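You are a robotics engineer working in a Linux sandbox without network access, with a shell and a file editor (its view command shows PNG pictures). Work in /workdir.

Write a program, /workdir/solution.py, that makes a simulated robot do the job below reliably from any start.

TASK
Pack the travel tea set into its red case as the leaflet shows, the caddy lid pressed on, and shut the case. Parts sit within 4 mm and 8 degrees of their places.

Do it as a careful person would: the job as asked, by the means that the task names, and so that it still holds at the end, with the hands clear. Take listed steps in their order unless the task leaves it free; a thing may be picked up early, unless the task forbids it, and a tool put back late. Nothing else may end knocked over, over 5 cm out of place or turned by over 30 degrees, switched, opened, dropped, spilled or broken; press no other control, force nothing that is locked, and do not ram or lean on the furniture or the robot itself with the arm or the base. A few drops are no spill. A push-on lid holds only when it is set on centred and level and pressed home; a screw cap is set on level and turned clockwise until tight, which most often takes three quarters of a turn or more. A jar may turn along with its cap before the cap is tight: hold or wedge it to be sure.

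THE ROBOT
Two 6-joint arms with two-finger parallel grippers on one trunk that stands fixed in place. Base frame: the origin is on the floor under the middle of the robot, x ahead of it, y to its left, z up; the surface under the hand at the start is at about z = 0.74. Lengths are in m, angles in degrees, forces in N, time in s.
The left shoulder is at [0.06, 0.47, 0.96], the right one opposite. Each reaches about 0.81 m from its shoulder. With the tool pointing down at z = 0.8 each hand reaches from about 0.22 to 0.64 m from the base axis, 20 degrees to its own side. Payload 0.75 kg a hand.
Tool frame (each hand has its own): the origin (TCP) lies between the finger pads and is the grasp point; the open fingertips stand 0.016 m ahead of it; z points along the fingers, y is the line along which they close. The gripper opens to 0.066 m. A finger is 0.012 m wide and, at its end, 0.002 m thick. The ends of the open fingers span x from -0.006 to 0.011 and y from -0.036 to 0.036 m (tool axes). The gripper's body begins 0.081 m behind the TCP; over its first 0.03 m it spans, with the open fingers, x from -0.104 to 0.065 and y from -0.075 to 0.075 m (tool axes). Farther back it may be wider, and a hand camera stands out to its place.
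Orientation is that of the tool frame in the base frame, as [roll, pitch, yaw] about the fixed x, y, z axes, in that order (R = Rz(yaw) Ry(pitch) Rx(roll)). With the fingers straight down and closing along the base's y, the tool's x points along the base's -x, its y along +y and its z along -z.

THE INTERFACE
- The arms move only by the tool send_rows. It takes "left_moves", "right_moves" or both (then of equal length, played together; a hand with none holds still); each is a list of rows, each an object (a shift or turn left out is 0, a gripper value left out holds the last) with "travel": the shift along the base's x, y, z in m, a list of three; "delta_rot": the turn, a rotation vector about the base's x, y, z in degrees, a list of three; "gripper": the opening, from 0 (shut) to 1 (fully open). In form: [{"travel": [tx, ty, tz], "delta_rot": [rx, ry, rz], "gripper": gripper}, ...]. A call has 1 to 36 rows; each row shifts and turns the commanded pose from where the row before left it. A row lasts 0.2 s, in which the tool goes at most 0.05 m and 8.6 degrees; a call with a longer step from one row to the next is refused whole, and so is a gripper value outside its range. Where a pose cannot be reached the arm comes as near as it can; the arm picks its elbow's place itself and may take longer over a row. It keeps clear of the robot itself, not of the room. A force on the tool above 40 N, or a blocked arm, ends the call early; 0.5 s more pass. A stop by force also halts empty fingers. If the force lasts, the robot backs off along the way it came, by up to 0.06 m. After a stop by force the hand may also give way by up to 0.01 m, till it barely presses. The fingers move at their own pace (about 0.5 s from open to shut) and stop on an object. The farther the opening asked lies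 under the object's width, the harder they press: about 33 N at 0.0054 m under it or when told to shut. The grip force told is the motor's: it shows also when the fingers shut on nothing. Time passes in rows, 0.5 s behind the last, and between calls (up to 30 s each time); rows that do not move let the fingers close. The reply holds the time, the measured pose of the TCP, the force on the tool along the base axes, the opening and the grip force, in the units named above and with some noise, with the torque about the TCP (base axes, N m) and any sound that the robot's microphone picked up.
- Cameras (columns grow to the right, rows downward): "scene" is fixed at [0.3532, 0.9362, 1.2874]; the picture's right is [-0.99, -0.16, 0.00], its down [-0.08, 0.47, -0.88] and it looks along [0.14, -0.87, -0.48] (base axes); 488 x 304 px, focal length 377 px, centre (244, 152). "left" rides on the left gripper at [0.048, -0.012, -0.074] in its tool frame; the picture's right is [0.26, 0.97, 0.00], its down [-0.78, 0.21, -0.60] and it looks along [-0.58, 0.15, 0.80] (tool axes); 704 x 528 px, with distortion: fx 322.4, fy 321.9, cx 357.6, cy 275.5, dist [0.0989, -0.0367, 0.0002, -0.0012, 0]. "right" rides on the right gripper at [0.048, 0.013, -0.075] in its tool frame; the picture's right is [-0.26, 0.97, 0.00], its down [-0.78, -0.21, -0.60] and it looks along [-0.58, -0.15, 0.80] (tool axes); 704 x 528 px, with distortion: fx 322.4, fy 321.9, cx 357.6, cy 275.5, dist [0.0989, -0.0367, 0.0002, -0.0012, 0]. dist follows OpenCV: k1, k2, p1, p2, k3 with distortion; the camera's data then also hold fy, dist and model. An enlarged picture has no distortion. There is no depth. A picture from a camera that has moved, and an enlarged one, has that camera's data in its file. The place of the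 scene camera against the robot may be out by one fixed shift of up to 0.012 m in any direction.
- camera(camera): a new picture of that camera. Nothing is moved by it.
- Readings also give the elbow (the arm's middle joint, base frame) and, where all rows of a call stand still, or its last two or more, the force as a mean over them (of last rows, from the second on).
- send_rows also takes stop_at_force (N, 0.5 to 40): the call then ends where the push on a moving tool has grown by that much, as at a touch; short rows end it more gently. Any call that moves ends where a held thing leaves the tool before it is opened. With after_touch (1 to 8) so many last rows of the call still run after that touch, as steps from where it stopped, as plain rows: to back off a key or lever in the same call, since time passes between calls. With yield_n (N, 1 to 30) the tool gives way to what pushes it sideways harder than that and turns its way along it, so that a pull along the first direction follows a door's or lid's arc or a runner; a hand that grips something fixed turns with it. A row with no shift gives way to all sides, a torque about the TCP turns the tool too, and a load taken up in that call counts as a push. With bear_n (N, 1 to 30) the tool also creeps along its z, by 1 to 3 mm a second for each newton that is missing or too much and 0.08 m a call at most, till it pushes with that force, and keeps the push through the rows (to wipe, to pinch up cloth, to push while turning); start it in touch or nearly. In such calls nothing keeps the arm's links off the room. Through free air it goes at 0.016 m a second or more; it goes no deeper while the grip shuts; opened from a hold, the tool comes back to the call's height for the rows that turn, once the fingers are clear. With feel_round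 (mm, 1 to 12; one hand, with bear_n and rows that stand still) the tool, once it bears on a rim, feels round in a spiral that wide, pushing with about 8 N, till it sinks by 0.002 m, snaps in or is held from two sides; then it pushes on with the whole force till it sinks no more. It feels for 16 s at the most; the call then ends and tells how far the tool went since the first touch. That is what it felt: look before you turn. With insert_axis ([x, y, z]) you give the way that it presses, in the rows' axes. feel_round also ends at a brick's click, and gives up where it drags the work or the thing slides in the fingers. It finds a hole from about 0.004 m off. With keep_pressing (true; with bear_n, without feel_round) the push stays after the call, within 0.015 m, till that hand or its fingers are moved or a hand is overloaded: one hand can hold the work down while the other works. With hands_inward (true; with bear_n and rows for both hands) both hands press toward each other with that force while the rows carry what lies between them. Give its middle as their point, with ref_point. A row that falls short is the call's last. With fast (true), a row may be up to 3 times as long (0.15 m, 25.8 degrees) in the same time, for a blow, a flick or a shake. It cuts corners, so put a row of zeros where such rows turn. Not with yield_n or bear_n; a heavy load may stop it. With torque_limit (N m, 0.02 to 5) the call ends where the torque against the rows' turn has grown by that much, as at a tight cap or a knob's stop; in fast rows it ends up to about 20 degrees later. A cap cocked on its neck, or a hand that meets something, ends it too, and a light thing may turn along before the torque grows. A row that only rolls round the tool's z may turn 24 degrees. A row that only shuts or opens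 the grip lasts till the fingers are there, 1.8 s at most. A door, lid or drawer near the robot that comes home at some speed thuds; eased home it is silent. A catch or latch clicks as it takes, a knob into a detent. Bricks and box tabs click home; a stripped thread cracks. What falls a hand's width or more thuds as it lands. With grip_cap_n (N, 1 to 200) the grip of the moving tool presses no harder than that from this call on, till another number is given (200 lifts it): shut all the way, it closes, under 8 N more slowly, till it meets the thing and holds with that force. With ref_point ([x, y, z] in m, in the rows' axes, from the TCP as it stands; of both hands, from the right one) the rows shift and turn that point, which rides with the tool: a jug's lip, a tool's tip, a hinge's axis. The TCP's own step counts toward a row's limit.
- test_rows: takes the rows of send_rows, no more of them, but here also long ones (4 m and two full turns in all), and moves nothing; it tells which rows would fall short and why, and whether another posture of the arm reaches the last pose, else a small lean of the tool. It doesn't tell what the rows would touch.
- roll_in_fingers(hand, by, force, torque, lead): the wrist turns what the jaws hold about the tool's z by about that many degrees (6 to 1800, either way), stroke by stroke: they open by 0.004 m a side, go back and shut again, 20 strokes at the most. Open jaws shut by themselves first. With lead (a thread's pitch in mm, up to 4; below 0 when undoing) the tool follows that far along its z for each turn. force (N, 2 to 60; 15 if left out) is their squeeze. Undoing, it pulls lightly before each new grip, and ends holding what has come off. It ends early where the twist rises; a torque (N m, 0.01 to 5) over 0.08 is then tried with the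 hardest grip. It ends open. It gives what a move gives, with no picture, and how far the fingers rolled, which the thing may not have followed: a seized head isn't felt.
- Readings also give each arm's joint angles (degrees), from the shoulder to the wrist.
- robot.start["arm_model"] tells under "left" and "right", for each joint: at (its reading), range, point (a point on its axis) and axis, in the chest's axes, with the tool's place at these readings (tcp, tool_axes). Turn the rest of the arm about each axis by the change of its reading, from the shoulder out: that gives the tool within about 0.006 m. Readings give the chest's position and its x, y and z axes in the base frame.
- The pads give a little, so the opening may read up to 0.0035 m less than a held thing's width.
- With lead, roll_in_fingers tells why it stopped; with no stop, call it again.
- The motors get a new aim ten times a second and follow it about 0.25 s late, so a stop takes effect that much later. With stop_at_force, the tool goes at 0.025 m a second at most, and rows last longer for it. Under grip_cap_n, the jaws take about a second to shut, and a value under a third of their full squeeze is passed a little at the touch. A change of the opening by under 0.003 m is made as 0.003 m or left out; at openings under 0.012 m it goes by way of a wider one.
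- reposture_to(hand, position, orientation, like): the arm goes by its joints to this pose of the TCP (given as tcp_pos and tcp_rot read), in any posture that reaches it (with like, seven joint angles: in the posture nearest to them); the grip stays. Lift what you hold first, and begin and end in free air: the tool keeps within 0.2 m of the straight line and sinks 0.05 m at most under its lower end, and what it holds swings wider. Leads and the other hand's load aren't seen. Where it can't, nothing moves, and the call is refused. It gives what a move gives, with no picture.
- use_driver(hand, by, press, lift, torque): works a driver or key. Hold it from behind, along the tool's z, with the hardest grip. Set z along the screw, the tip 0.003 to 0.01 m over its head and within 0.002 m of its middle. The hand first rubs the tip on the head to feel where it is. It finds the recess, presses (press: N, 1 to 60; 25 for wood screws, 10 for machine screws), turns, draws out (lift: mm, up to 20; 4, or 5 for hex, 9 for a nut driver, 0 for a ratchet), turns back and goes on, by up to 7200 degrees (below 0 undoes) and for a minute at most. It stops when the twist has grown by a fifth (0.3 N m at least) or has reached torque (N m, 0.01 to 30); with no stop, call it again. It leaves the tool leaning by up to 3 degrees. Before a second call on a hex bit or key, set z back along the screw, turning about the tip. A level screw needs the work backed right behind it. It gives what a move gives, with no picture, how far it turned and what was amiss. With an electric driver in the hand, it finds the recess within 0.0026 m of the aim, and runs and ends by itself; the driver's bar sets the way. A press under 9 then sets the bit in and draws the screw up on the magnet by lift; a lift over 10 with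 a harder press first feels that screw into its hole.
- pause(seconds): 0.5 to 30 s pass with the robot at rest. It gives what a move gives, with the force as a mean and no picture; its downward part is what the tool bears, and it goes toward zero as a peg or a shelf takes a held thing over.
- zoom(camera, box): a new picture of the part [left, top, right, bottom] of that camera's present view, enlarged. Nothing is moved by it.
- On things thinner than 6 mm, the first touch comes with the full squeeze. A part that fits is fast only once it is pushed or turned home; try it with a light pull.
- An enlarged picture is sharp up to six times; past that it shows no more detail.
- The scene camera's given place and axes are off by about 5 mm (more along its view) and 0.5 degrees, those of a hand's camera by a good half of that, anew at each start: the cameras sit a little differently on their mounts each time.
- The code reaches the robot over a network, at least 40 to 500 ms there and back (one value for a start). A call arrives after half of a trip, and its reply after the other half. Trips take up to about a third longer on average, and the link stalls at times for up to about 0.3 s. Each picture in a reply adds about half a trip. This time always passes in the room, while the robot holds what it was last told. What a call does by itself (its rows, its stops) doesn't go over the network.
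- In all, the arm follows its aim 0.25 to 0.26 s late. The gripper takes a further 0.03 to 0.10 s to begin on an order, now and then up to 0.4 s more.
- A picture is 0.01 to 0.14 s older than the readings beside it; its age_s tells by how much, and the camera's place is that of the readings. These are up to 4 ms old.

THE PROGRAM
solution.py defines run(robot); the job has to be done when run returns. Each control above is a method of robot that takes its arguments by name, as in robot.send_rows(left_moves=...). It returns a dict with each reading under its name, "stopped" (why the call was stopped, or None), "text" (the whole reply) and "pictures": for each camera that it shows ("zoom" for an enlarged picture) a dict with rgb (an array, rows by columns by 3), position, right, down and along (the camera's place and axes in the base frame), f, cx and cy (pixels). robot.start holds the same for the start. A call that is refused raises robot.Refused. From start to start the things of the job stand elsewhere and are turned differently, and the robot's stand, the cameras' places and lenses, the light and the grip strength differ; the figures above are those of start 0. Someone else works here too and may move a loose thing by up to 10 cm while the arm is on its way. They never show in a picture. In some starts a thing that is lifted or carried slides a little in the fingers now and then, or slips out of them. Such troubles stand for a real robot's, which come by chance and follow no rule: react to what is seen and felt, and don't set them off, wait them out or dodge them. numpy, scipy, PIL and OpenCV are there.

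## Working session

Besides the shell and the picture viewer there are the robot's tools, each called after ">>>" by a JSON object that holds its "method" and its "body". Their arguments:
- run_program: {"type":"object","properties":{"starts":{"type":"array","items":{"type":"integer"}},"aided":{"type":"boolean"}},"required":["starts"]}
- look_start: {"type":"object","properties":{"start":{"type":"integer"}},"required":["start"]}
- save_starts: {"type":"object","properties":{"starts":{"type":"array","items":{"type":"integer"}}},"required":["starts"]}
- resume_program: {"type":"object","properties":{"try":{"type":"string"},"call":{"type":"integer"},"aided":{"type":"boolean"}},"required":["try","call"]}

Start 0 reads:
clock: 0.0
left_tcp_pos: [0.3608, 0.2104, 1.059]
left_tcp_rot: [179.4, -0.6, 179.8]
left_force: [0.1, -0.8, 0.8]
left_torque: [0.04, 0.02, 0.0]
left_opening: 0.066
left_finger_force: 0.1
left_joint angles: [40.8, 7.9, 0.0, 80.2, 0.0, 92.7, 40.6]
left_elbow: [0.1359, 0.404, 1.2491]
right_tcp_pos: [0.3445, -0.0673, 0.9969]
right_tcp_rot: [-179.2, -0.7, -179.7]
right_force: [-0.1, 0.4, -0.1]
right_torque: [0.01, -0.03, -0.02]
right_opening: 0.066
right_finger_force: 0.1
right_joint angles: [54.7, 28.8, 0.0, 60.7, 0.1, 91.5, 54.4]
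right_elbow: [0.1742, -0.3092, 1.1941]
chest position: [0.0001, -0.0003, 0.9601]
chest axes: [[1.0, 0.0, 0.0], [0.0, 1.0, 0.0], [0.0, 0.0, 1.0]]
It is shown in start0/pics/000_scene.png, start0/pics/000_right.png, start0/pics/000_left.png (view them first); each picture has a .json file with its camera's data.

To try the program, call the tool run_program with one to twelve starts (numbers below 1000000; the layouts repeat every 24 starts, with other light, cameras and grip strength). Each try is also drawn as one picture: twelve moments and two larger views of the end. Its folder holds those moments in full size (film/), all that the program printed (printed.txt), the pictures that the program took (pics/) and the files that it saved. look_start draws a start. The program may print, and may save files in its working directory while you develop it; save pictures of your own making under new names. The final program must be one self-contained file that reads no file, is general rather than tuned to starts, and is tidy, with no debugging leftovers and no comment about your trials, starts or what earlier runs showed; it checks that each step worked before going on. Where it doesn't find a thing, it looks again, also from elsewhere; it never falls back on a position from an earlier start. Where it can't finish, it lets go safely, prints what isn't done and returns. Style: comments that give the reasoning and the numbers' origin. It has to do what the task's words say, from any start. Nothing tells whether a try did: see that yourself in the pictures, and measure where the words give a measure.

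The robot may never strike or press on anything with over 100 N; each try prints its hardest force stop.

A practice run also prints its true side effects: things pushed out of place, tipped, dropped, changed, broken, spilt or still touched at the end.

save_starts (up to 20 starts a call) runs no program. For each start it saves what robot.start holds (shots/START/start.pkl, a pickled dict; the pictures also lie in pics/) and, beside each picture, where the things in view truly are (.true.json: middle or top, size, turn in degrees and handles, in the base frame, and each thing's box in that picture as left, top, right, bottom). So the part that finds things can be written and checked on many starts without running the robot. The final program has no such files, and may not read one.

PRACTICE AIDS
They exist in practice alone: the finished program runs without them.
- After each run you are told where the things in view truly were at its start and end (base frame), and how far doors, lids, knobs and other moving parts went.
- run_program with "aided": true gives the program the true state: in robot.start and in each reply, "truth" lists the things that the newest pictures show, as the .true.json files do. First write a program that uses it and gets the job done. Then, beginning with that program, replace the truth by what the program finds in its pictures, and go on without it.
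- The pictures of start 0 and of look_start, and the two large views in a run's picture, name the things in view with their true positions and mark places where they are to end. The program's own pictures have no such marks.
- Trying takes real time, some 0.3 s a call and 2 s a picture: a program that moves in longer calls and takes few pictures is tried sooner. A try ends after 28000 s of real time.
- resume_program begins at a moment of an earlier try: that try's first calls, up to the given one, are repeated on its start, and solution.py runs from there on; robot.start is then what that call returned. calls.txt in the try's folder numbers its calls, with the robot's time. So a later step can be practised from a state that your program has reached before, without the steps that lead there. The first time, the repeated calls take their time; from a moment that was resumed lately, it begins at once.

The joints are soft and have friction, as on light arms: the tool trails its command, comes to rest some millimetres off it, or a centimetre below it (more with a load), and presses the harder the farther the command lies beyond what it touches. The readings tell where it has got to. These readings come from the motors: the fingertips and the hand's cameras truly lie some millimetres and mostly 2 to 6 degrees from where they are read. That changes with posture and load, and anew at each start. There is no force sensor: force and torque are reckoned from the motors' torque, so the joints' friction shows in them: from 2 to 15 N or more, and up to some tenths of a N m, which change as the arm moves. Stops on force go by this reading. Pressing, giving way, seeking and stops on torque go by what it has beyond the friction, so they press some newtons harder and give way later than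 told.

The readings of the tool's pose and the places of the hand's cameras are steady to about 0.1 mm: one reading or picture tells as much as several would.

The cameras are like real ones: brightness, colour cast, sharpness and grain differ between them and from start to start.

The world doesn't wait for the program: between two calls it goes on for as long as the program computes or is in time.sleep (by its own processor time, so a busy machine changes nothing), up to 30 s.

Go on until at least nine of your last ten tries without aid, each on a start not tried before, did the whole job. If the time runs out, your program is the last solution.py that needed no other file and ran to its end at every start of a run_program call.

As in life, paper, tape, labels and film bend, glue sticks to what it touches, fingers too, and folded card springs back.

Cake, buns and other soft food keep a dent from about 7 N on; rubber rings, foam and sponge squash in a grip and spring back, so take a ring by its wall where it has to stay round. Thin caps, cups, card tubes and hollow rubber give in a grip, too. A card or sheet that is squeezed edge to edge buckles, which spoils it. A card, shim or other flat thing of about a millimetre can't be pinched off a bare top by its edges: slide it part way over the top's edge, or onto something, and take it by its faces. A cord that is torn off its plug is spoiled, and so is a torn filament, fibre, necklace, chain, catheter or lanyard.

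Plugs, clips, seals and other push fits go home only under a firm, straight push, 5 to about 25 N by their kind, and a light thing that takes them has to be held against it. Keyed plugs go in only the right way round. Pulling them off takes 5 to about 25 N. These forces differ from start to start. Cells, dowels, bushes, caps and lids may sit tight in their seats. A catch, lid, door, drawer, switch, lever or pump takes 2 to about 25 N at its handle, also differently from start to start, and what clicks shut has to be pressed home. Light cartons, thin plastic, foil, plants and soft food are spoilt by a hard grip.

```bash
cd /workdir; ls -laR . | head -50; for f in start0/pics/*.json; do echo $f; cat $f; echo; done; nproc; free -g; python3 -c "import cv2, scipy, numpy; print(cv2.__version__, scipy.__version__, numpy.__version__)"; pip list 2>/dev/null
```

```text
.:
total 16
drwxr-xr-x  4 agent agent 4096 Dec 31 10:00 .
drwxr-xr-x 22 root  root  4096 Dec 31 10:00 ..
drwxr-xr-x  2 agent agent 4096 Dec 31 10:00 pics
drwxr-xr-x  3 agent agent 4096 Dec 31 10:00 start0

./pics:
total 8
drwxr-xr-x 2 agent agent 4096 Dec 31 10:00 .
drwxr-xr-x 4 agent agent 4096 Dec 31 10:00 ..

./start0:
total 12
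drwxr-xr-x 3 agent agent 4096 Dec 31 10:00 .
drwxr-xr-x 4 agent agent 4096 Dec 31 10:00 ..
drwxr-xr-x 2 agent agent 4096 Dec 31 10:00 pics

./start0/pics:
total 1296
drwxr-xr-x 2 agent agent   4096 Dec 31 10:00 .
drwxr-xr-x 3 agent agent   4096 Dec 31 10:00 ..
-rw-r--r-- 1 agent agent    276 Jan  1  1970 000_left.json
-rw-r--r-- 1 agent agent 532282 Jan  1  1970 000_left.png
-rw-r--r-- 1 agent agent    279 Jan  1  1970 000_right.json
-rw-r--r-- 1 agent agent 542738 Jan  1  1970 000_right.png
-rw-r--r-- 1 agent agent    197 Jan  1  1970 000_scene.json
-rw-r--r-- 1 agent agent 227720 Jan  1  1970 000_scene.png
start0/pics/000_left.json
{"position": [0.3144, 0.1973, 1.1328], "right": [-0.2522, 0.9676, 0.0123], "down": [0.7827, 0.1965, 0.5905], "along": [0.5689, 0.1586, -0.807], "f": 322.4, "cx": 357.6, "cy": 275.5, "fy": 321.9, "dist": [0.0989, -0.0367, 0.0002, -0.0012, 0], "model": "radial", "age_s": 0.036}
start0/pics/000_right.json
{"position": [0.2966, -0.0533, 1.0725], "right": [0.2521, 0.9676, -0.016], "down": [0.7836, -0.1944, 0.5901], "along": [0.5678, -0.1613, -0.8072], "f": 322.4, "cx": 357.6, "cy": 275.5, "fy": 321.9, "dist": [0.0989, -0.0367, 0.0002, -0.0012, 0], "model": "radial", "age_s": 0.047}
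start0/pics/000_scene.json
{"position": [0.3532, 0.9362, 1.2874], "right": [-0.9866, -0.163, 0.0], "down": [-0.078, 0.4721, -0.8781], "along": [0.1432, -0.8664, -0.4785], "f": 377.1, "cx": 244.0, "cy": 152.0, "age_s": 0.042}
2
               total        used        free      shared  buff/cache   available
Mem:               3           0           3           0           0           3
Swap:              0           0           0
4.12.0 1.16.1 2.3.5
```

View /workdir/start0/pics/000_scene.png

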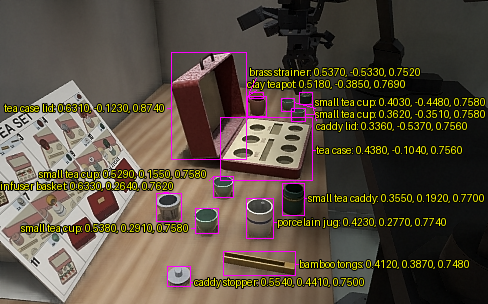

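View /workdir/start0/pics/000_right.png

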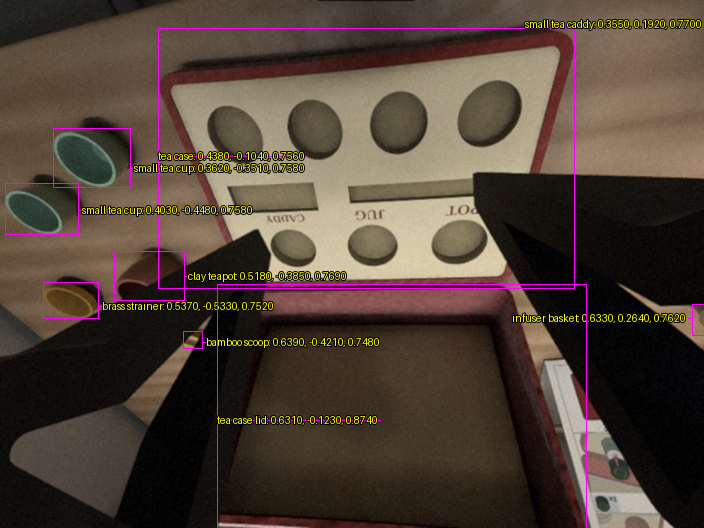

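View /workdir/start0/pics/000_left.png

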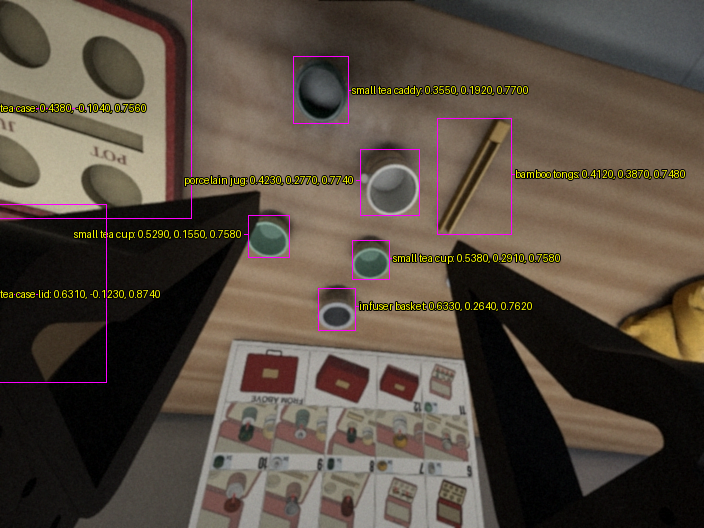

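>>> {"method": "save_starts", "body": {"starts": [0,1,2,3,4,5,6,7,8,9,10,11]}}

```text
shots/0: start.pkl, pics/000_scene.true.json, pics/000_right.true.json, pics/000_left.true.json
shots/1: start.pkl, pics/000_scene.true.json, pics/000_right.true.json, pics/000_left.true.json
shots/2: start.pkl, pics/000_scene.true.json, pics/000_right.true.json, pics/000_left.true.json
shots/3: start.pkl, pics/000_scene.true.json, pics/000_right.true.json, pics/000_left.true.json
shots/4: start.pkl, pics/000_scene.true.json, pics/000_right.true.json, pics/000_left.true.json
shots/5: start.pkl, pics/000_scene.true.json, pics/000_right.true.json, pics/000_left.true.json
shots/6: start.pkl, pics/000_scene.true.json, pics/000_right.true.json, pics/000_left.true.json
shots/7: start.pkl, pics/000_scene.true.json, pics/000_right.true.json, pics/000_left.true.json
shots/8: start.pkl, pics/000_scene.true.json, pics/000_right.true.json, pics/000_left.true.json
shots/9: start.pkl, pics/000_scene.true.json, pics/000_right.true.json, pics/000_left.true.json
shots/10: start.pkl, pics/000_scene.true.json, pics/000_right.true.json, pics/000_left.true.json
shots/11: start.pkl, pics/000_scene.true.json, pics/000_right.true.json, pics/000_left.true.json
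```

>>> {"method": "look_start", "body": {"start": 1}}

```text
clock: 0.0
left_tcp_pos: [0.2712, 0.1006, 1.0753]
left_tcp_rot: [179.1, -0.4, 179.8]
left_force: [-0.2, 0.3, -0.7]
left_torque: [0.0, 0.03, -0.05]
left_opening: 0.066
left_finger_force: 0.2
left_joint angles: [60.3, 14.2, 0.0, 68.3, 0.0, 98.5, 60.1]
left_elbow: [0.125, 0.356, 1.236]
right_tcp_pos: [0.3067, -0.175, 1.076]
right_tcp_rot: [-179.4, -0.5, -179.8]
right_force: [-0.1, 0.8, 0.0]
right_torque: [0.0, 0.04, -0.03]
right_opening: 0.066
right_finger_force: 0.1
right_joint angles: [50.1, 5.6, 0.0, 80.1, 0.0, 95.2, 49.8]
right_elbow: [0.1171, -0.4022, 1.253]
chest position: [0.0, 0.0, 0.96]
chest axes: [[1.0, 0.0, 0.0], [0.0, 1.0, 0.0], [0.0, 0.0, 1.0]]
pictures: runs/002_start1/pics/000_scene.png, runs/002_start1/pics/000_right.png, runs/002_start1/pics/000_left.png
```

>>> {"method": "save_starts", "body": {"starts": [12,13,14,15,16,17,18,19,20,21,22,23]}}

```text
shots/12: start.pkl, pics/000_scene.true.json, pics/000_right.true.json, pics/000_left.true.json
shots/13: start.pkl, pics/000_scene.true.json, pics/000_right.true.json, pics/000_left.true.json
shots/14: start.pkl, pics/000_scene.true.json, pics/000_right.true.json, pics/000_left.true.json
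shots/15: start.pkl, pics/000_scene.true.json, pics/000_right.true.json, pics/000_left.true.json
shots/16: start.pkl, pics/000_scene.true.json, pics/000_right.true.json, pics/000_left.true.json
shots/17: start.pkl, pics/000_scene.true.json, pics/000_right.true.json, pics/000_left.true.json
shots/18: start.pkl, pics/000_scene.true.json, pics/000_right.true.json, pics/000_left.true.json
shots/19: start.pkl, pics/000_scene.true.json, pics/000_right.true.json, pics/000_left.true.json
shots/20: start.pkl, pics/000_scene.true.json, pics/000_right.true.json, pics/000_left.true.json
shots/21: start.pkl, pics/000_scene.true.json, pics/000_right.true.json, pics/000_left.true.json
shots/22: start.pkl, pics/000_scene.true.json, pics/000_right.true.json, pics/000_left.true.json
shots/23: start.pkl, pics/000_scene.true.json, pics/000_right.true.json, pics/000_left.true.json
```

```bash
cd /workdir; ls -R shots/0; cat shots/0/pics/000_scene.true.json; echo; python3 -c "
import pickle
d=pickle.load(open('shots/0/start.pkl','rb'))
for k,v in d.items():
    if k=='pictures':
        for c,p in v.items(): print(c,{a:(b.shape if a=='rgb' else b) for a,b in p.items()})
    else: print(repr(k),v)
"
```

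```text
shots/0:
pics
start.pkl

shots/0/pics:
000_left.json
000_left.png
000_left.true.json
000_right.json
000_right.png
000_right.true.json
000_scene.json
000_scene.png
000_scene.true.json
{"time_s": 0.0, "things": [{"name": "tea case", "centre": [0.438, -0.104, 0.756], "size": [0.316, 0.226, 0.032], "yaw": -96.0, "tilt": 0, "foot_top_z": [0.74, 0.772], "box": [220, 117, 312, 180]}, {"name": "clay teapot", "centre": [0.518, -0.385, 0.769], "size": [0.06, 0.074, 0.059], "yaw": 83.0, "tilt": 0, "foot_top_z": [0.74, 0.799], "box": [247, 96, 266, 116]}, {"name": "infuser basket", "centre": [0.633, 0.264, 0.762], "size": [0.054, 0.054, 0.045], "yaw": -30.0, "tilt": 0, "foot_top_z": [0.74, 0.785], "box": [156, 193, 181, 221]}, {"name": "porcelain jug", "centre": [0.423, 0.277, 0.774], "size": [0.056, 0.066, 0.067], "yaw": -10.0, "tilt": 0, "foot_top_z": [0.74, 0.807], "box": [246, 198, 273, 238]}, {"name": "brass strainer", "centre": [0.537, -0.533, 0.752], "size": [0.058, 0.058, 0.024], "yaw": -65.0, "tilt": 0, "foot_top_z": [0.74, 0.764], "box": [249, 92, 263, 98]}, {"name": "small tea caddy", "centre": [0.355, 0.192, 0.77], "size": [0.05, 0.05, 0.06], "yaw": 179.0, "tilt": 0, "foot_top_z": [0.74, 0.8], "box": [282, 183, 304, 215]}, {"name": "caddy stopper", "centre": [0.554, 0.441, 0.75], "size": [0.043, 0.043, 0.021], "yaw": -139.0, "tilt": 0, "foot_top_z": [0.74, 0.761], "box": [167, 266, 190, 286]}, {"name": "small tea cup", "centre": [0.529, 0.155, 0.758], "size": [0.05, 0.05, 0.036], "yaw": -111.0, "tilt": 0, "foot_top_z": [0.74, 0.776], "box": [213, 176, 233, 197]}, {"name": "small tea cup", "centre": [0.538, 0.291, 0.758], "size": [0.05, 0.05, 0.036], "yaw": -4.0, "tilt": 0, "foot_top_z": [0.74, 0.776], "box": [195, 208, 218, 233]}, {"name": "small tea cup", "centre":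 [0.403, -0.448, 0.758], "size": [0.05, 0.05, 0.036], "yaw": 43.0, "tilt": 0, "foot_top_z": [0.74, 0.776], "box": [281, 98, 294, 111]}, {"name": "small tea cup", "centre": [0.362, -0.351, 0.758], "size": [0.05, 0.05, 0.036], "yaw": 74.0, "tilt": 0, "foot_top_z": [0.74, 0.776], "box": [291, 108, 305, 121]}, {"name": "bamboo tongs", "centre": [0.412, 0.387, 0.748], "size": [0.14, 0.016, 0.016], "yaw": -5.0, "tilt": 0, "foot_top_z": [0.74, 0.756], "box": [223, 251, 295, 275]}, {"name": "bamboo scoop", "centre": [0.639, -0.421, 0.748], "size": [0.085, 0.028, 0.016], "yaw": 52.0, "tilt": 0, "foot_top_z": [0.74, 0.756]}, {"name": "caddy lid", "centre": [0.336, -0.537, 0.756], "size": [0.05, 0.05, 0.032], "yaw": 107.0, "tilt": 0, "foot_top_z": [0.74, 0.772], "box": [299, 92, 312, 104]}, {"name": "tea case lid", "centre": [0.631, -0.123, 0.874], "handles": [[0.631, -0.123, 1.014]], "moves": "turns", "axis": [0.1, 1.0, 0.0], "pivot": [0.552, -0.115, 0.772], "now": 102.0, "shut_open": [0.0, 102.0], "box": [171, 52, 246, 159]}]}
'stopped' None
'text' clock: 0.0
left_tcp_pos: [0.3608, 0.2104, 1.059]
left_tcp_rot: [179.4, -0.6, 179.8]
left_force: [0.1, -0.8, 0.8]
left_torque: [0.04, 0.02, 0.0]
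left_opening: 0.066
left_finger_force: 0.1
left_joint angles: [40.8, 7.9, 0.0, 80.2, 0.0, 92.7, 40.6]
left_elbow: [0.1359, 0.404, 1.2491]
right_tcp_pos: [0.3445, -0.0673, 0.9969]
right_tcp_rot: [-179.2, -0.7, -179.7]
right_force: [-0.1, 0.4, -0.1]
right_torque: [0.01, -0.03, -0.02]
right_opening: 0.066
right_finger_force: 0.1
right_joint angles: [54.7, 28.8, 0.0, 60.7, 0.1, 91.5, 54.4]
right_elbow: [0.1742, -0.3092, 1.1941]
chest position: [0.0001, -0.0003, 0.9601]
chest axes: [[1.0, 0.0, 0.0], [0.0, 1.0, 0.0], [0.0, 0.0, 1.0]]
'clock' 0.0
'left_tcp_pos' [0.3608, 0.2104, 1.059]
'left_tcp_rot' [179.4, -0.6, 179.8]
'left_force' [0.1, -0.8, 0.8]
'left_torque' [0.04, 0.02, 0.0]
'left_opening' 0.066
'left_finger_force' 0.1
'left_joint angles' [40.8, 7.9, 0.0, 80.2, 0.0, 92.7, 40.6]
'left_elbow' [0.1359, 0.404, 1.2491]
'right_tcp_pos' [0.3445, -0.0673, 0.9969]
'right_tcp_rot' [-179.2, -0.7, -179.7]
'right_force' [-0.1, 0.4, -0.1]
'right_torque' [0.01, -0.03, -0.02]
'right_opening' 0.066
'right_finger_force' 0.1
'right_joint angles' [54.7, 28.8, 0.0, 60.7, 0.1, 91.5, 54.4]
'right_elbow' [0.1742, -0.3092, 1.1941]
'chest position' [0.0001, -0.0003, 0.9601]
'chest axes' [[1.0, 0.0, 0.0], [0.0, 1.0, 0.0], [0.0, 0.0, 1.0]]
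scene {'position': array([0.3532, 0.9362, 1.2874]), 'right': array([-0.9866, -0.163 ,  0.    ]), 'down': array([-0.078 ,  0.4721, -0.8781]), 'along': array([ 0.1432, -0.8664, -0.4785]), 'f': 377.1, 'cx': 244.0, 'cy': 152.0, 'age_s': 0.042, 'rgb': (304, 488, 3)}
right {'position': array([ 0.2966, -0.0533,  1.0725]), 'right': array([ 0.2521,  0.9676, -0.016 ]), 'down': array([ 0.7836, -0.1944,  0.5901]), 'along': array([ 0.5678, -0.1613, -0.8072]), 'f': 322.4, 'cx': 357.6, 'cy': 275.5, 'fy': 321.9, 'dist': array([ 0.0989, -0.0367,  0.0002, -0.0012,  0.    ]), 'model': 'radial', 'age_s': 0.047, 'rgb': (528, 704, 3)}
left {'position': array([0.3144, 0.1973, 1.1328]), 'right': array([-0.2522,  0.9676,  0.0123]), 'down': array([0.7827, 0.1965, 0.5905]), 'along': array([ 0.5689,  0.1586, -0.807 ]), 'f': 322.4, 'cx': 357.6, 'cy': 275.5, 'fy': 321.9, 'dist': array([ 0.0989, -0.0367,  0.0002, -0.0012,  0.    ]), 'model': 'radial', 'age_s': 0.036, 'rgb': (528, 704, 3)}
'arm_model' {'left': {'at': [40.8, 7.94, 0.0, 80.2, 0.0, 92.72, 40.58], 'range': [[-175.0, 175.0], [-104.0, 70.0], [0.0, 0.0], [2.0, 178.0], [-175.0, 175.0], [-105.0, 126.0], [-175.0, 175.0]], 'point': [[0.06, 0.47, -0.048], [0.06, 0.47, 0.0], [0.06, 0.47, 0.0], [0.136, 0.4044, 0.2889], [0.2873, 0.2738, 0.2954], [0.363, 0.2085, 0.2986], [0.3618, 0.2095, 0.1939]], 'axis': [[0.0, 0.0, -1.0], [0.6534, 0.757, 0.0], [0.0, 0.0, 0.0], [0.6534, 0.757, 0.0], [-0.7566, 0.6531, -0.0325], [0.6534, 0.757, 0.0001], [0.0113, -0.0098, 0.9999]], 'slides': [False, False, False, False, False, False, False], 'tcp': [0.3608, 0.2104, 0.0989], 'tool_axes': [[-0.9999, 0.003, 0.0105], [0.0031, 0.9999, 0.0098], [-0.0105, 0.0098, -0.9999]]}, 'right': {'at': [54.69, 28.81, 0.0, 60.75, 0.15, 91.5, 54.39], 'range': [[-175.0, 175.0], [-104.0, 70.0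], [0.0, 0.0], [2.0, 178.0], [-175.0, 175.0], [-105.0, 126.0], [-175.0, 175.0]], 'point': [[0.06, -0.47, -0.0481], [0.06, -0.47, 0.0], [0.06, -0.47, 0.0], [0.1737, -0.3095, 0.2342], [0.2893, -0.1462, 0.2357], [0.3471, -0.0646, 0.2365], [0.3458, -0.0661, 0.1318]], 'axis': [[0.0, 0.0, 1.0], [-0.8161, 0.578, 0.0], [0.0, 0.0, 0.0], [-0.8161, 0.578, 0.0], [0.5779, 0.816, 0.0078], [-0.8161, 0.5779, 0.0026], [-0.0127, -0.0134, -0.9998]], 'slides': [False, False, False, False, False, False, False], 'tcp': [0.3446, -0.0673, 0.0368], 'tool_axes': [[-0.9999, -0.0044, 0.0119], [-0.0045, 0.9999, -0.0134], [-0.0119, -0.0134, -0.9998]]}}
```

View /workdir/runs/002_start1/pics/000_scene.png

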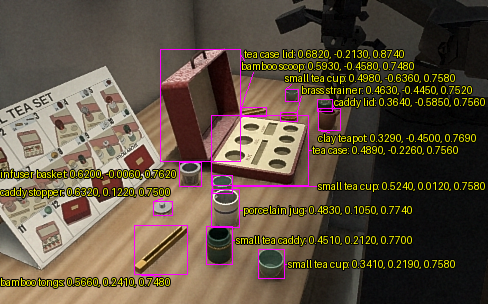

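```bash
cd /workdir; mkdir -p dev; cat > dev/layouts.py <<'E'
import json,glob,pickle,numpy as np,cv2
def truth(s):
    out=[]
    for c in ('scene','left','right'):
        for t in json.load(open(f'/workdir/shots/{s}/pics/000_{c}.true.json'))['things']:
            if not any(o['name']==t['name'] and np.allclose(o['centre'],t['centre']) for o in out): out.append(t)
    return out
if __name__=='__main__':
    tiles=[]
    for s in range(24):
        T=truth(s); d=pickle.load(open(f'shots/{s}/start.pkl','rb'))
        im=np.full((230,450,3),255,np.uint8)
        P=lambda x,y:(int(225-y*280),int(230-(x-0.05)*280))
        for t in T:
            c=t['centre']
            if 'size' in t:
                a=np.radians(t['yaw']);u=np.array([np.cos(a),np.sin(a)]);v=np.array([-u[1],u[0]])
                pts=[P(*(np.array(c[:2])+u*t['size'][0]/2*i+v*t['size'][1]/2*j)) for i,j in((1,1),(1,-1),(-1,-1),(-1,1))]
                cv2.polylines(im,[np.array(pts)],True,(0,0,200))
                n=t['name'].split()[-1][:5]
                cv2.putText(im,n,P(c[0],c[1]+.04),0,0.33,(0,0,0))
        for y in(.47,-.47): cv2.circle(im,P(.06,y),4,(255,0,0),-1)
        cv2.putText(im,str(s),(5,15),0,.5,(0,0,0)); cv2.rectangle(im,(0,0),(449,229),(0,0,0))
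        tiles.append(im)
        case=[t for t in T if t['name']=='tea case'][0]
        print(s,len(T),case['centre'],case['size'],case['yaw'],d['pictures']['scene']['position'],d['pictures']['scene']['f'],d['chest position'],[t['now'] for t in T if 'now' in t], d['pictures']['left']['f'],d['pictures']['left']['dist'])
    for k in range(2):
        cv2.imwrite(f'dev/lay{k}.png',np.vstack([np.hstack(tiles[k*12+i*3:k*12+i*3+3]) for i in range(4)]))
    from collections import defaultdict
    S=defaultdict(set)
    for s in range(24):
        for t in truth(s):
            if 'size' in t:S[t['name']].add((tuple(t['size']),tuple(t['foot_top_z']),t['tilt']))
    for k,v in S.items():print(k,v)
E
python3 dev/layouts.py
```

```text
0 15 [0.438, -0.104, 0.756] [0.316, 0.226, 0.032] -96.0 [0.3532 0.9362 1.2874] 377.1 [0.0001, -0.0003, 0.9601] [102.0] 322.4 [ 0.0989 -0.0367  0.0002 -0.0012  0.    ]
1 15 [0.489, -0.226, 0.756] [0.316, 0.226, 0.032] -86.0 [0.2255 0.7532 1.3378] 389.7 [0.0, 0.0, 0.96] [102.0] 322.4 [ 0.0989 -0.0367  0.0002 -0.0012  0.    ]
2 16 [0.499, 0.003, 0.756] [0.316, 0.226, 0.032] -86.0 [0.0839 0.9067 1.2312] 417.6 [0.0001, -0.0001, 0.9599] [102.0] 322.4 [ 0.0989 -0.0367  0.0002 -0.0012  0.    ]
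3 16 [0.418, -0.01, 0.756] [0.316, 0.226, 0.032] -83.0 [0.3816 1.375  1.1479] 417.6 [0.0, 0.0001, 0.9601] [102.0] 322.4 [ 0.0989 -0.0367  0.0002 -0.0012  0.    ]
4 16 [0.41, -0.06, 0.756] [0.316, 0.226, 0.032] -90.0 [0.2911 0.958  1.0991] 417.6 [-0.0001, -0.0001, 0.9599] [102.0] 322.4 [ 0.0989 -0.0367  0.0002 -0.0012  0.    ]
5 16 [0.512, -0.039, 0.756] [0.316, 0.226, 0.032] -86.0 [0.156  1.0064 1.1614] 412.1 [-0.0, -0.0002, 0.96] [102.0] 322.4 [ 0.0989 -0.0367  0.0002 -0.0012  0.    ]
6 16 [0.463, -0.005, 0.756] [0.316, 0.226, 0.032] -88.0 [-0.0055  0.9301  1.3299] 382.9 [0.0, 0.0002, 0.9601] [102.0] 322.4 [ 0.0989 -0.0367  0.0002 -0.0012  0.    ]
7 16 [0.476, -0.021, 0.756] [0.316, 0.226, 0.032] -95.0 [-0.249   1.0607  1.4522] 417.6 [-0.0001, 0.0002, 0.9601] [102.0] 322.4 [ 0.0989 -0.0367  0.0002 -0.0012  0.    ]
8 16 [0.448, -0.129, 0.756] [0.316, 0.226, 0.032] -74.0 [0.0822 0.8312 1.0885] 417.6 [-0.0001, 0.0, 0.9601] [102.0] 322.4 [ 0.0989 -0.0367  0.0002 -0.0012  0.    ]
9 16 [0.428, -0.062, 0.756] [0.316, 0.226, 0.032] -88.0 [-0.2334  1.4549  1.6228] 417.6 [0.0, 0.0001, 0.9601] [102.0] 322.4 [ 0.0989 -0.0367  0.0002 -0.0012  0.    ]
10 16 [0.46, -0.11, 0.756] [0.316, 0.226, 0.032] -90.0 [-0.2506  1.0449  1.4253] 417.6 [0.0, 0.0001, 0.9601] [102.0] 322.4 [ 0.0989 -0.0367  0.0002 -0.0012  0.    ]
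11 16 [0.388, -0.052, 0.756] [0.316, 0.226, 0.032] -89.0 [0.217  0.9327 1.1608] 407.0 [-0.0001, -0.0, 0.9599] [102.0] 322.4 [ 0.0989 -0.0367  0.0002 -0.0012  0.    ]
12 16 [0.383, -0.067, 0.756] [0.316, 0.226, 0.032] -90.0 [ 0.2192 -0.2459  1.9645] 243.7 [0.0, 0.0001, 0.9599] [102.0] 322.4 [ 0.0989 -0.0367  0.0002 -0.0012  0.    ]
13 16 [0.389, -0.061, 0.756] [0.316, 0.226, 0.032] -94.0 [0.1799 0.9796 1.2296] 417.6 [0.0001, -0.0, 0.9599] [102.0] 322.4 [ 0.0989 -0.0367  0.0002 -0.0012  0.    ]
14 15 [0.632, -0.089, 0.756] [0.316, 0.226, 0.032] 179.0 [0.0875 0.9083 1.2943] 391.0 [0.0001, 0.0002, 0.9599] [102.0] 322.4 [ 0.0989 -0.0367  0.0002 -0.0012  0.    ]
15 16 [0.504, -0.048, 0.756] [0.316, 0.226, 0.032] 94.0 [0.2577 0.9526 1.1447] 417.6 [0.0001, 0.0001, 0.9597] [102.0] 322.4 [ 0.0989 -0.0367  0.0002 -0.0012  0.    ]
16 16 [0.382, -0.072, 0.756] [0.316, 0.226, 0.032] -92.0 [0.1642 0.9079 1.1339] 381.5 [0.0001, -0.0, 0.96] [102.0] 322.4 [ 0.0989 -0.0367  0.0002 -0.0012  0.    ]
17 16 [0.631, -0.121, 0.756] [0.316, 0.226, 0.032] 100.0 [0.1288 1.2327 1.2981] 417.6 [0.0001, -0.0002, 0.9601] [102.0] 322.4 [ 0.0989 -0.0367  0.0002 -0.0012  0.    ]
18 16 [0.478, 0.0, 0.756] [0.316, 0.226, 0.032] -97.0 [-0.018   0.8581  1.2836] 379.1 [-0.0001, 0.0, 0.96] [102.0] 322.4 [ 0.0989 -0.0367  0.0002 -0.0012  0.    ]
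19 15 [0.46, -0.11, 0.756] [0.316, 0.226, 0.032] -90.0 [-0.1659  1.0384  1.2849] 417.6 [0.0001, -0.0001, 0.96] [102.0] 322.4 [ 0.0989 -0.0367  0.0002 -0.0012  0.    ]
20 16 [0.426, -0.065, 0.756] [0.316, 0.226, 0.032] -89.0 [0.1056 1.2258 1.426 ] 417.6 [0.0001, 0.0001, 0.96] [102.0] 322.4 [ 0.0989 -0.0367  0.0002 -0.0012  0.    ]
21 16 [0.379, -0.059, 0.756] [0.316, 0.226, 0.032] -85.0 [-0.0119  1.2013  1.2655] 417.6 [-0.0, -0.0001, 0.9599] [102.0] 322.4 [ 0.0989 -0.0367  0.0002 -0.0012  0.    ]
22 16 [0.419, -0.021, 0.756] [0.316, 0.226, 0.032] -81.0 [0.3967 0.9901 1.176 ] 364.7 [0.0001, 0.0, 0.9602] [102.0] 322.4 [ 0.0989 -0.0367  0.0002 -0.0012  0.    ]
23 16 [0.431, 0.003, 0.756] [0.316, 0.226, 0.032] -97.0 [-0.4828  1.4492  1.5805] 417.6 [0.0001, 0.0001, 0.9601] [102.0] 322.4 [ 0.0989 -0.0367  0.0002 -0.0012  0.    ]
tea case {((0.316, 0.226, 0.032), (0.74, 0.772), 0)}
clay teapot {((0.06, 0.074, 0.059), (0.74, 0.799), 0)}
infuser basket {((0.054, 0.054, 0.045), (0.74, 0.785), 0)}
porcelain jug {((0.056, 0.066, 0.067), (0.74, 0.807), 0)}
brass strainer {((0.058, 0.058, 0.024), (0.74, 0.764), 0)}
small tea caddy {((0.05, 0.05, 0.06), (0.74, 0.8), 0)}
caddy stopper {((0.043, 0.043, 0.021), (0.74, 0.761), 0)}
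small tea cup {((0.05, 0.05, 0.036), (0.74, 0.776), 0)}
bamboo tongs {((0.14, 0.016, 0.016), (0.74, 0.756), 0)}
bamboo scoop {((0.085, 0.028, 0.016), (0.74, 0.756), 0)}
caddy lid {((0.05, 0.05, 0.032), (0.74, 0.772), 0)}
teapot lid {((0.052, 0.052, 0.024), (0.74, 0.764), 0)}
leaflet {((0.42, 0.193, 0.265), (0.74, 1.005), 0)}
```

View /workdir/dev/lay0.png

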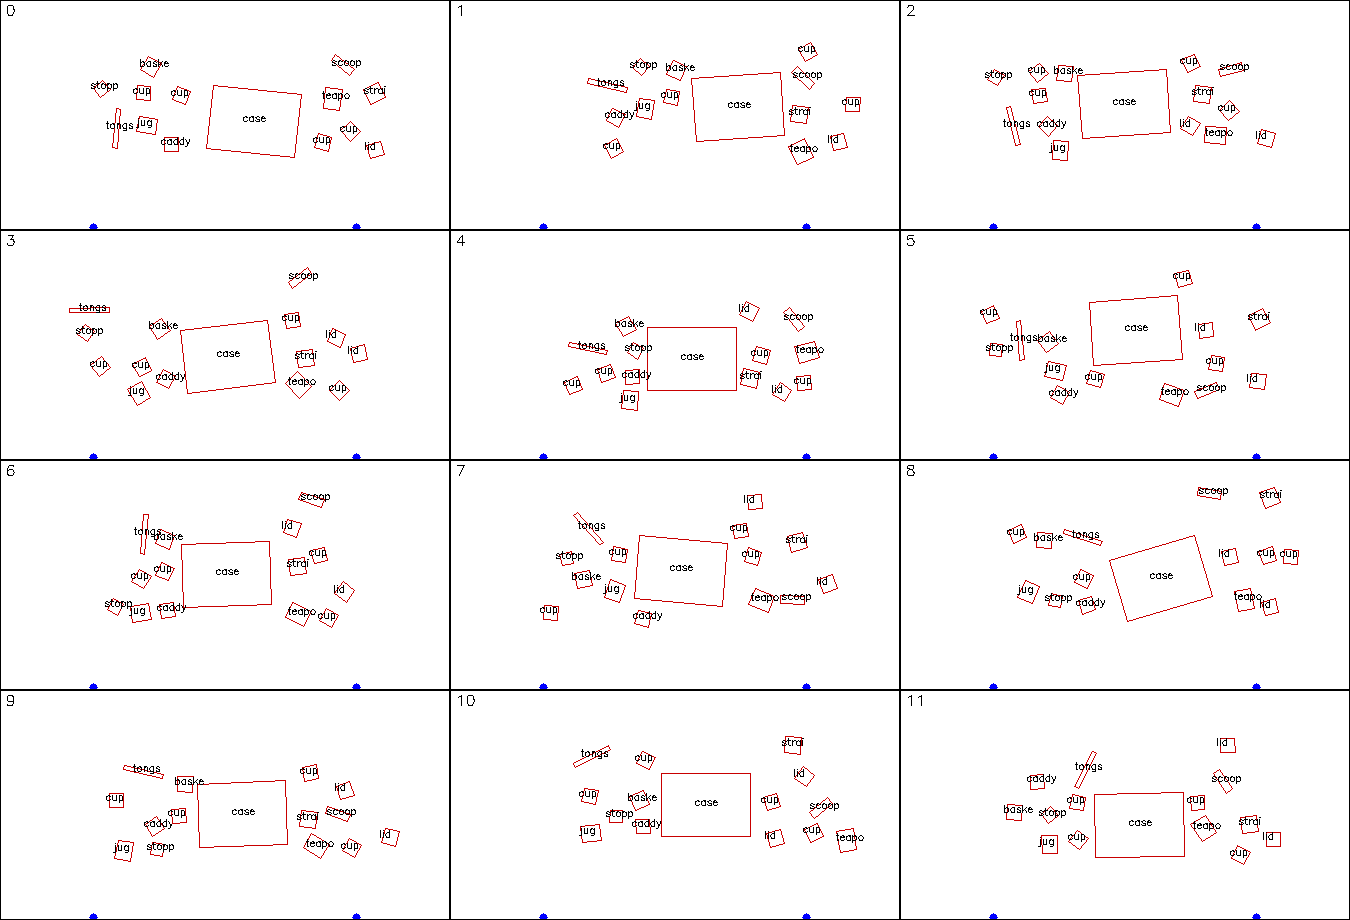

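View /workdir/dev/lay1.png

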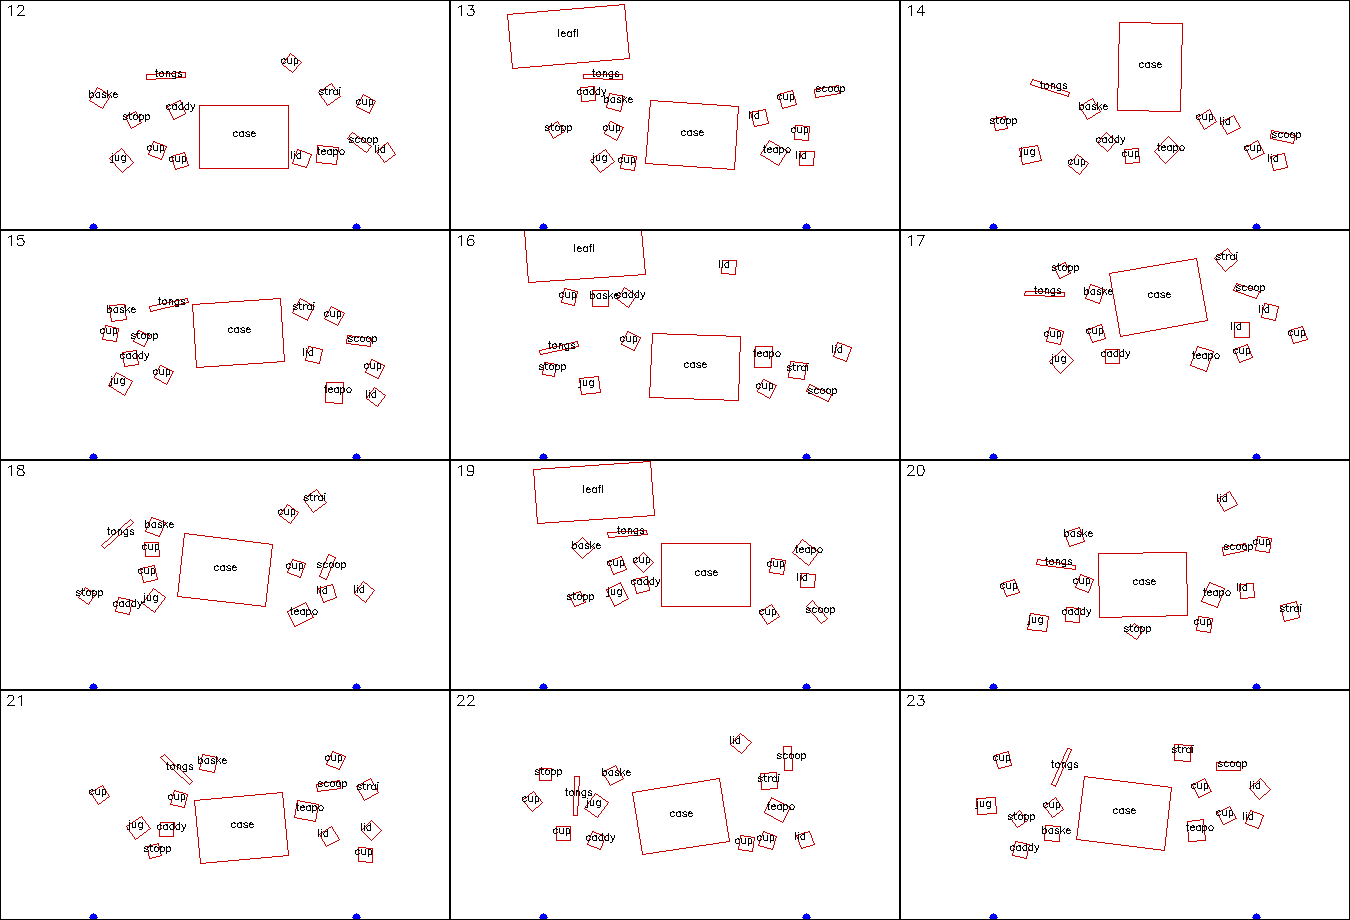

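```bash
cd /workdir; python3 -c "
import cv2,numpy as np,sys
sys.path.insert(0,'dev')
from layouts import truth
ims=[cv2.imread(f'shots/{s}/pics/000_scene.png') for s in range(24)]
print([i.shape for i in ims])
for s,i in enumerate(ims): cv2.putText(i,str(s),(5,20),0,.7,(0,255,255),2)
for k in range(2): cv2.imwrite(f'dev/sc{k}.png',np.vstack([np.hstack(ims[k*12+i*3:k*12+i*3+3]) for i in range(4)]))
for s in (0,13,14,15,16,17,19):
    for t in truth(s):
        if t['name'] in('tea case lid','leaflet'):print(s,t)
"
```

```text
[(304, 488, 3), (304, 488, 3), (304, 488, 3), (304, 488, 3), (304, 488, 3), (304, 488, 3), (304, 488, 3), (304, 488, 3), (304, 488, 3), (304, 488, 3), (304, 488, 3), (304, 488, 3), (304, 488, 3), (304, 488, 3), (304, 488, 3), (304, 488, 3), (304, 488, 3), (304, 488, 3), (304, 488, 3), (304, 488, 3), (304, 488, 3), (304, 488, 3), (304, 488, 3), (304, 488, 3)]
0 {'name': 'tea case lid', 'centre': [0.631, -0.123, 0.874], 'handles': [[0.631, -0.123, 1.014]], 'moves': 'turns', 'axis': [0.1, 1.0, 0.0], 'pivot': [0.552, -0.115, 0.772], 'now': 102.0, 'shut_open': [0.0, 102.0], 'box': [171, 52, 246, 159]}
13 {'name': 'tea case lid', 'centre': [0.582, -0.075, 0.874], 'handles': [[0.582, -0.075, 1.014]], 'moves': 'turns', 'axis': [0.08, 1.0, 0.0], 'pivot': [0.503, -0.069, 0.772], 'now': 102.0, 'shut_open': [0.0, 102.0], 'box': [197, 57, 283, 170]}
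13 {'name': 'leaflet', 'centre': [0.742, 0.381, 0.873], 'size': [0.42, 0.193, 0.265], 'yaw': -85.0, 'tilt': 0, 'foot_top_z': [0.74, 1.005], 'box': [0, 78, 174, 304]}
14 {'name': 'tea case lid', 'centre': [0.627, -0.283, 0.874], 'handles': [[0.627, -0.283, 1.014]], 'moves': 'turns', 'axis': [1.0, -0.02, 0.0], 'pivot': [0.629, -0.203, 0.772], 'now': 102.0, 'shut_open': [0.0, 102.0], 'box': [211, 49, 309, 135]}
15 {'name': 'tea case lid', 'centre': [0.311, -0.063, 0.874], 'handles': [[0.311, -0.063, 1.014]], 'moves': 'turns', 'axis': [0.08, -1.0, 0.0], 'pivot': [0.39, -0.057, 0.772], 'now': 102.0, 'shut_open': [0.0, 102.0], 'box': [290, 65, 354, 194]}
16 {'name': 'tea case lid', 'centre': [0.575, -0.08, 0.874], 'handles': [[0.575, -0.08, 1.014]], 'moves': 'turns', 'axis': [0.04, 1.0, 0.0], 'pivot': [0.496, -0.077, 0.772], 'now': 102.0, 'shut_open': [0.0, 102.0], 'box': [208, 65, 291, 168]}
16 {'name': 'leaflet', 'centre': [0.794, 0.322, 0.873], 'size': [0.42, 0.193, 0.265], 'yaw': -86.0, 'tilt': 0, 'foot_top_z': [0.74, 1.005], 'box': [0, 70, 175, 259]}
17 {'name': 'tea case lid', 'centre': [0.441, -0.153, 0.874], 'handles': [[0.44, -0.154, 1.014]], 'moves': 'turns', 'axis': [0.17, -0.99, 0.0], 'pivot': [0.519, -0.14, 0.772], 'now': 102.0, 'shut_open': [0.0, 102.0], 'box': [272, 99, 316, 184]}
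19 {'name': 'tea case lid', 'centre': [0.653, -0.11, 0.874], 'handles': [[0.654, -0.11, 1.014]], 'moves': 'turns', 'axis': [0.0, 1.0, 0.0], 'pivot': [0.574, -0.11, 0.772], 'now': 102.0, 'shut_open': [0.0, 102.0], 'box': [192, 72, 272, 156]}
19 {'name': 'leaflet', 'centre': [0.755, 0.289, 0.873], 'size': [0.42, 0.193, 0.265], 'yaw': -86.0, 'tilt': 0, 'foot_top_z': [0.74, 1.005], 'box': [36, 78, 194, 218]}
```

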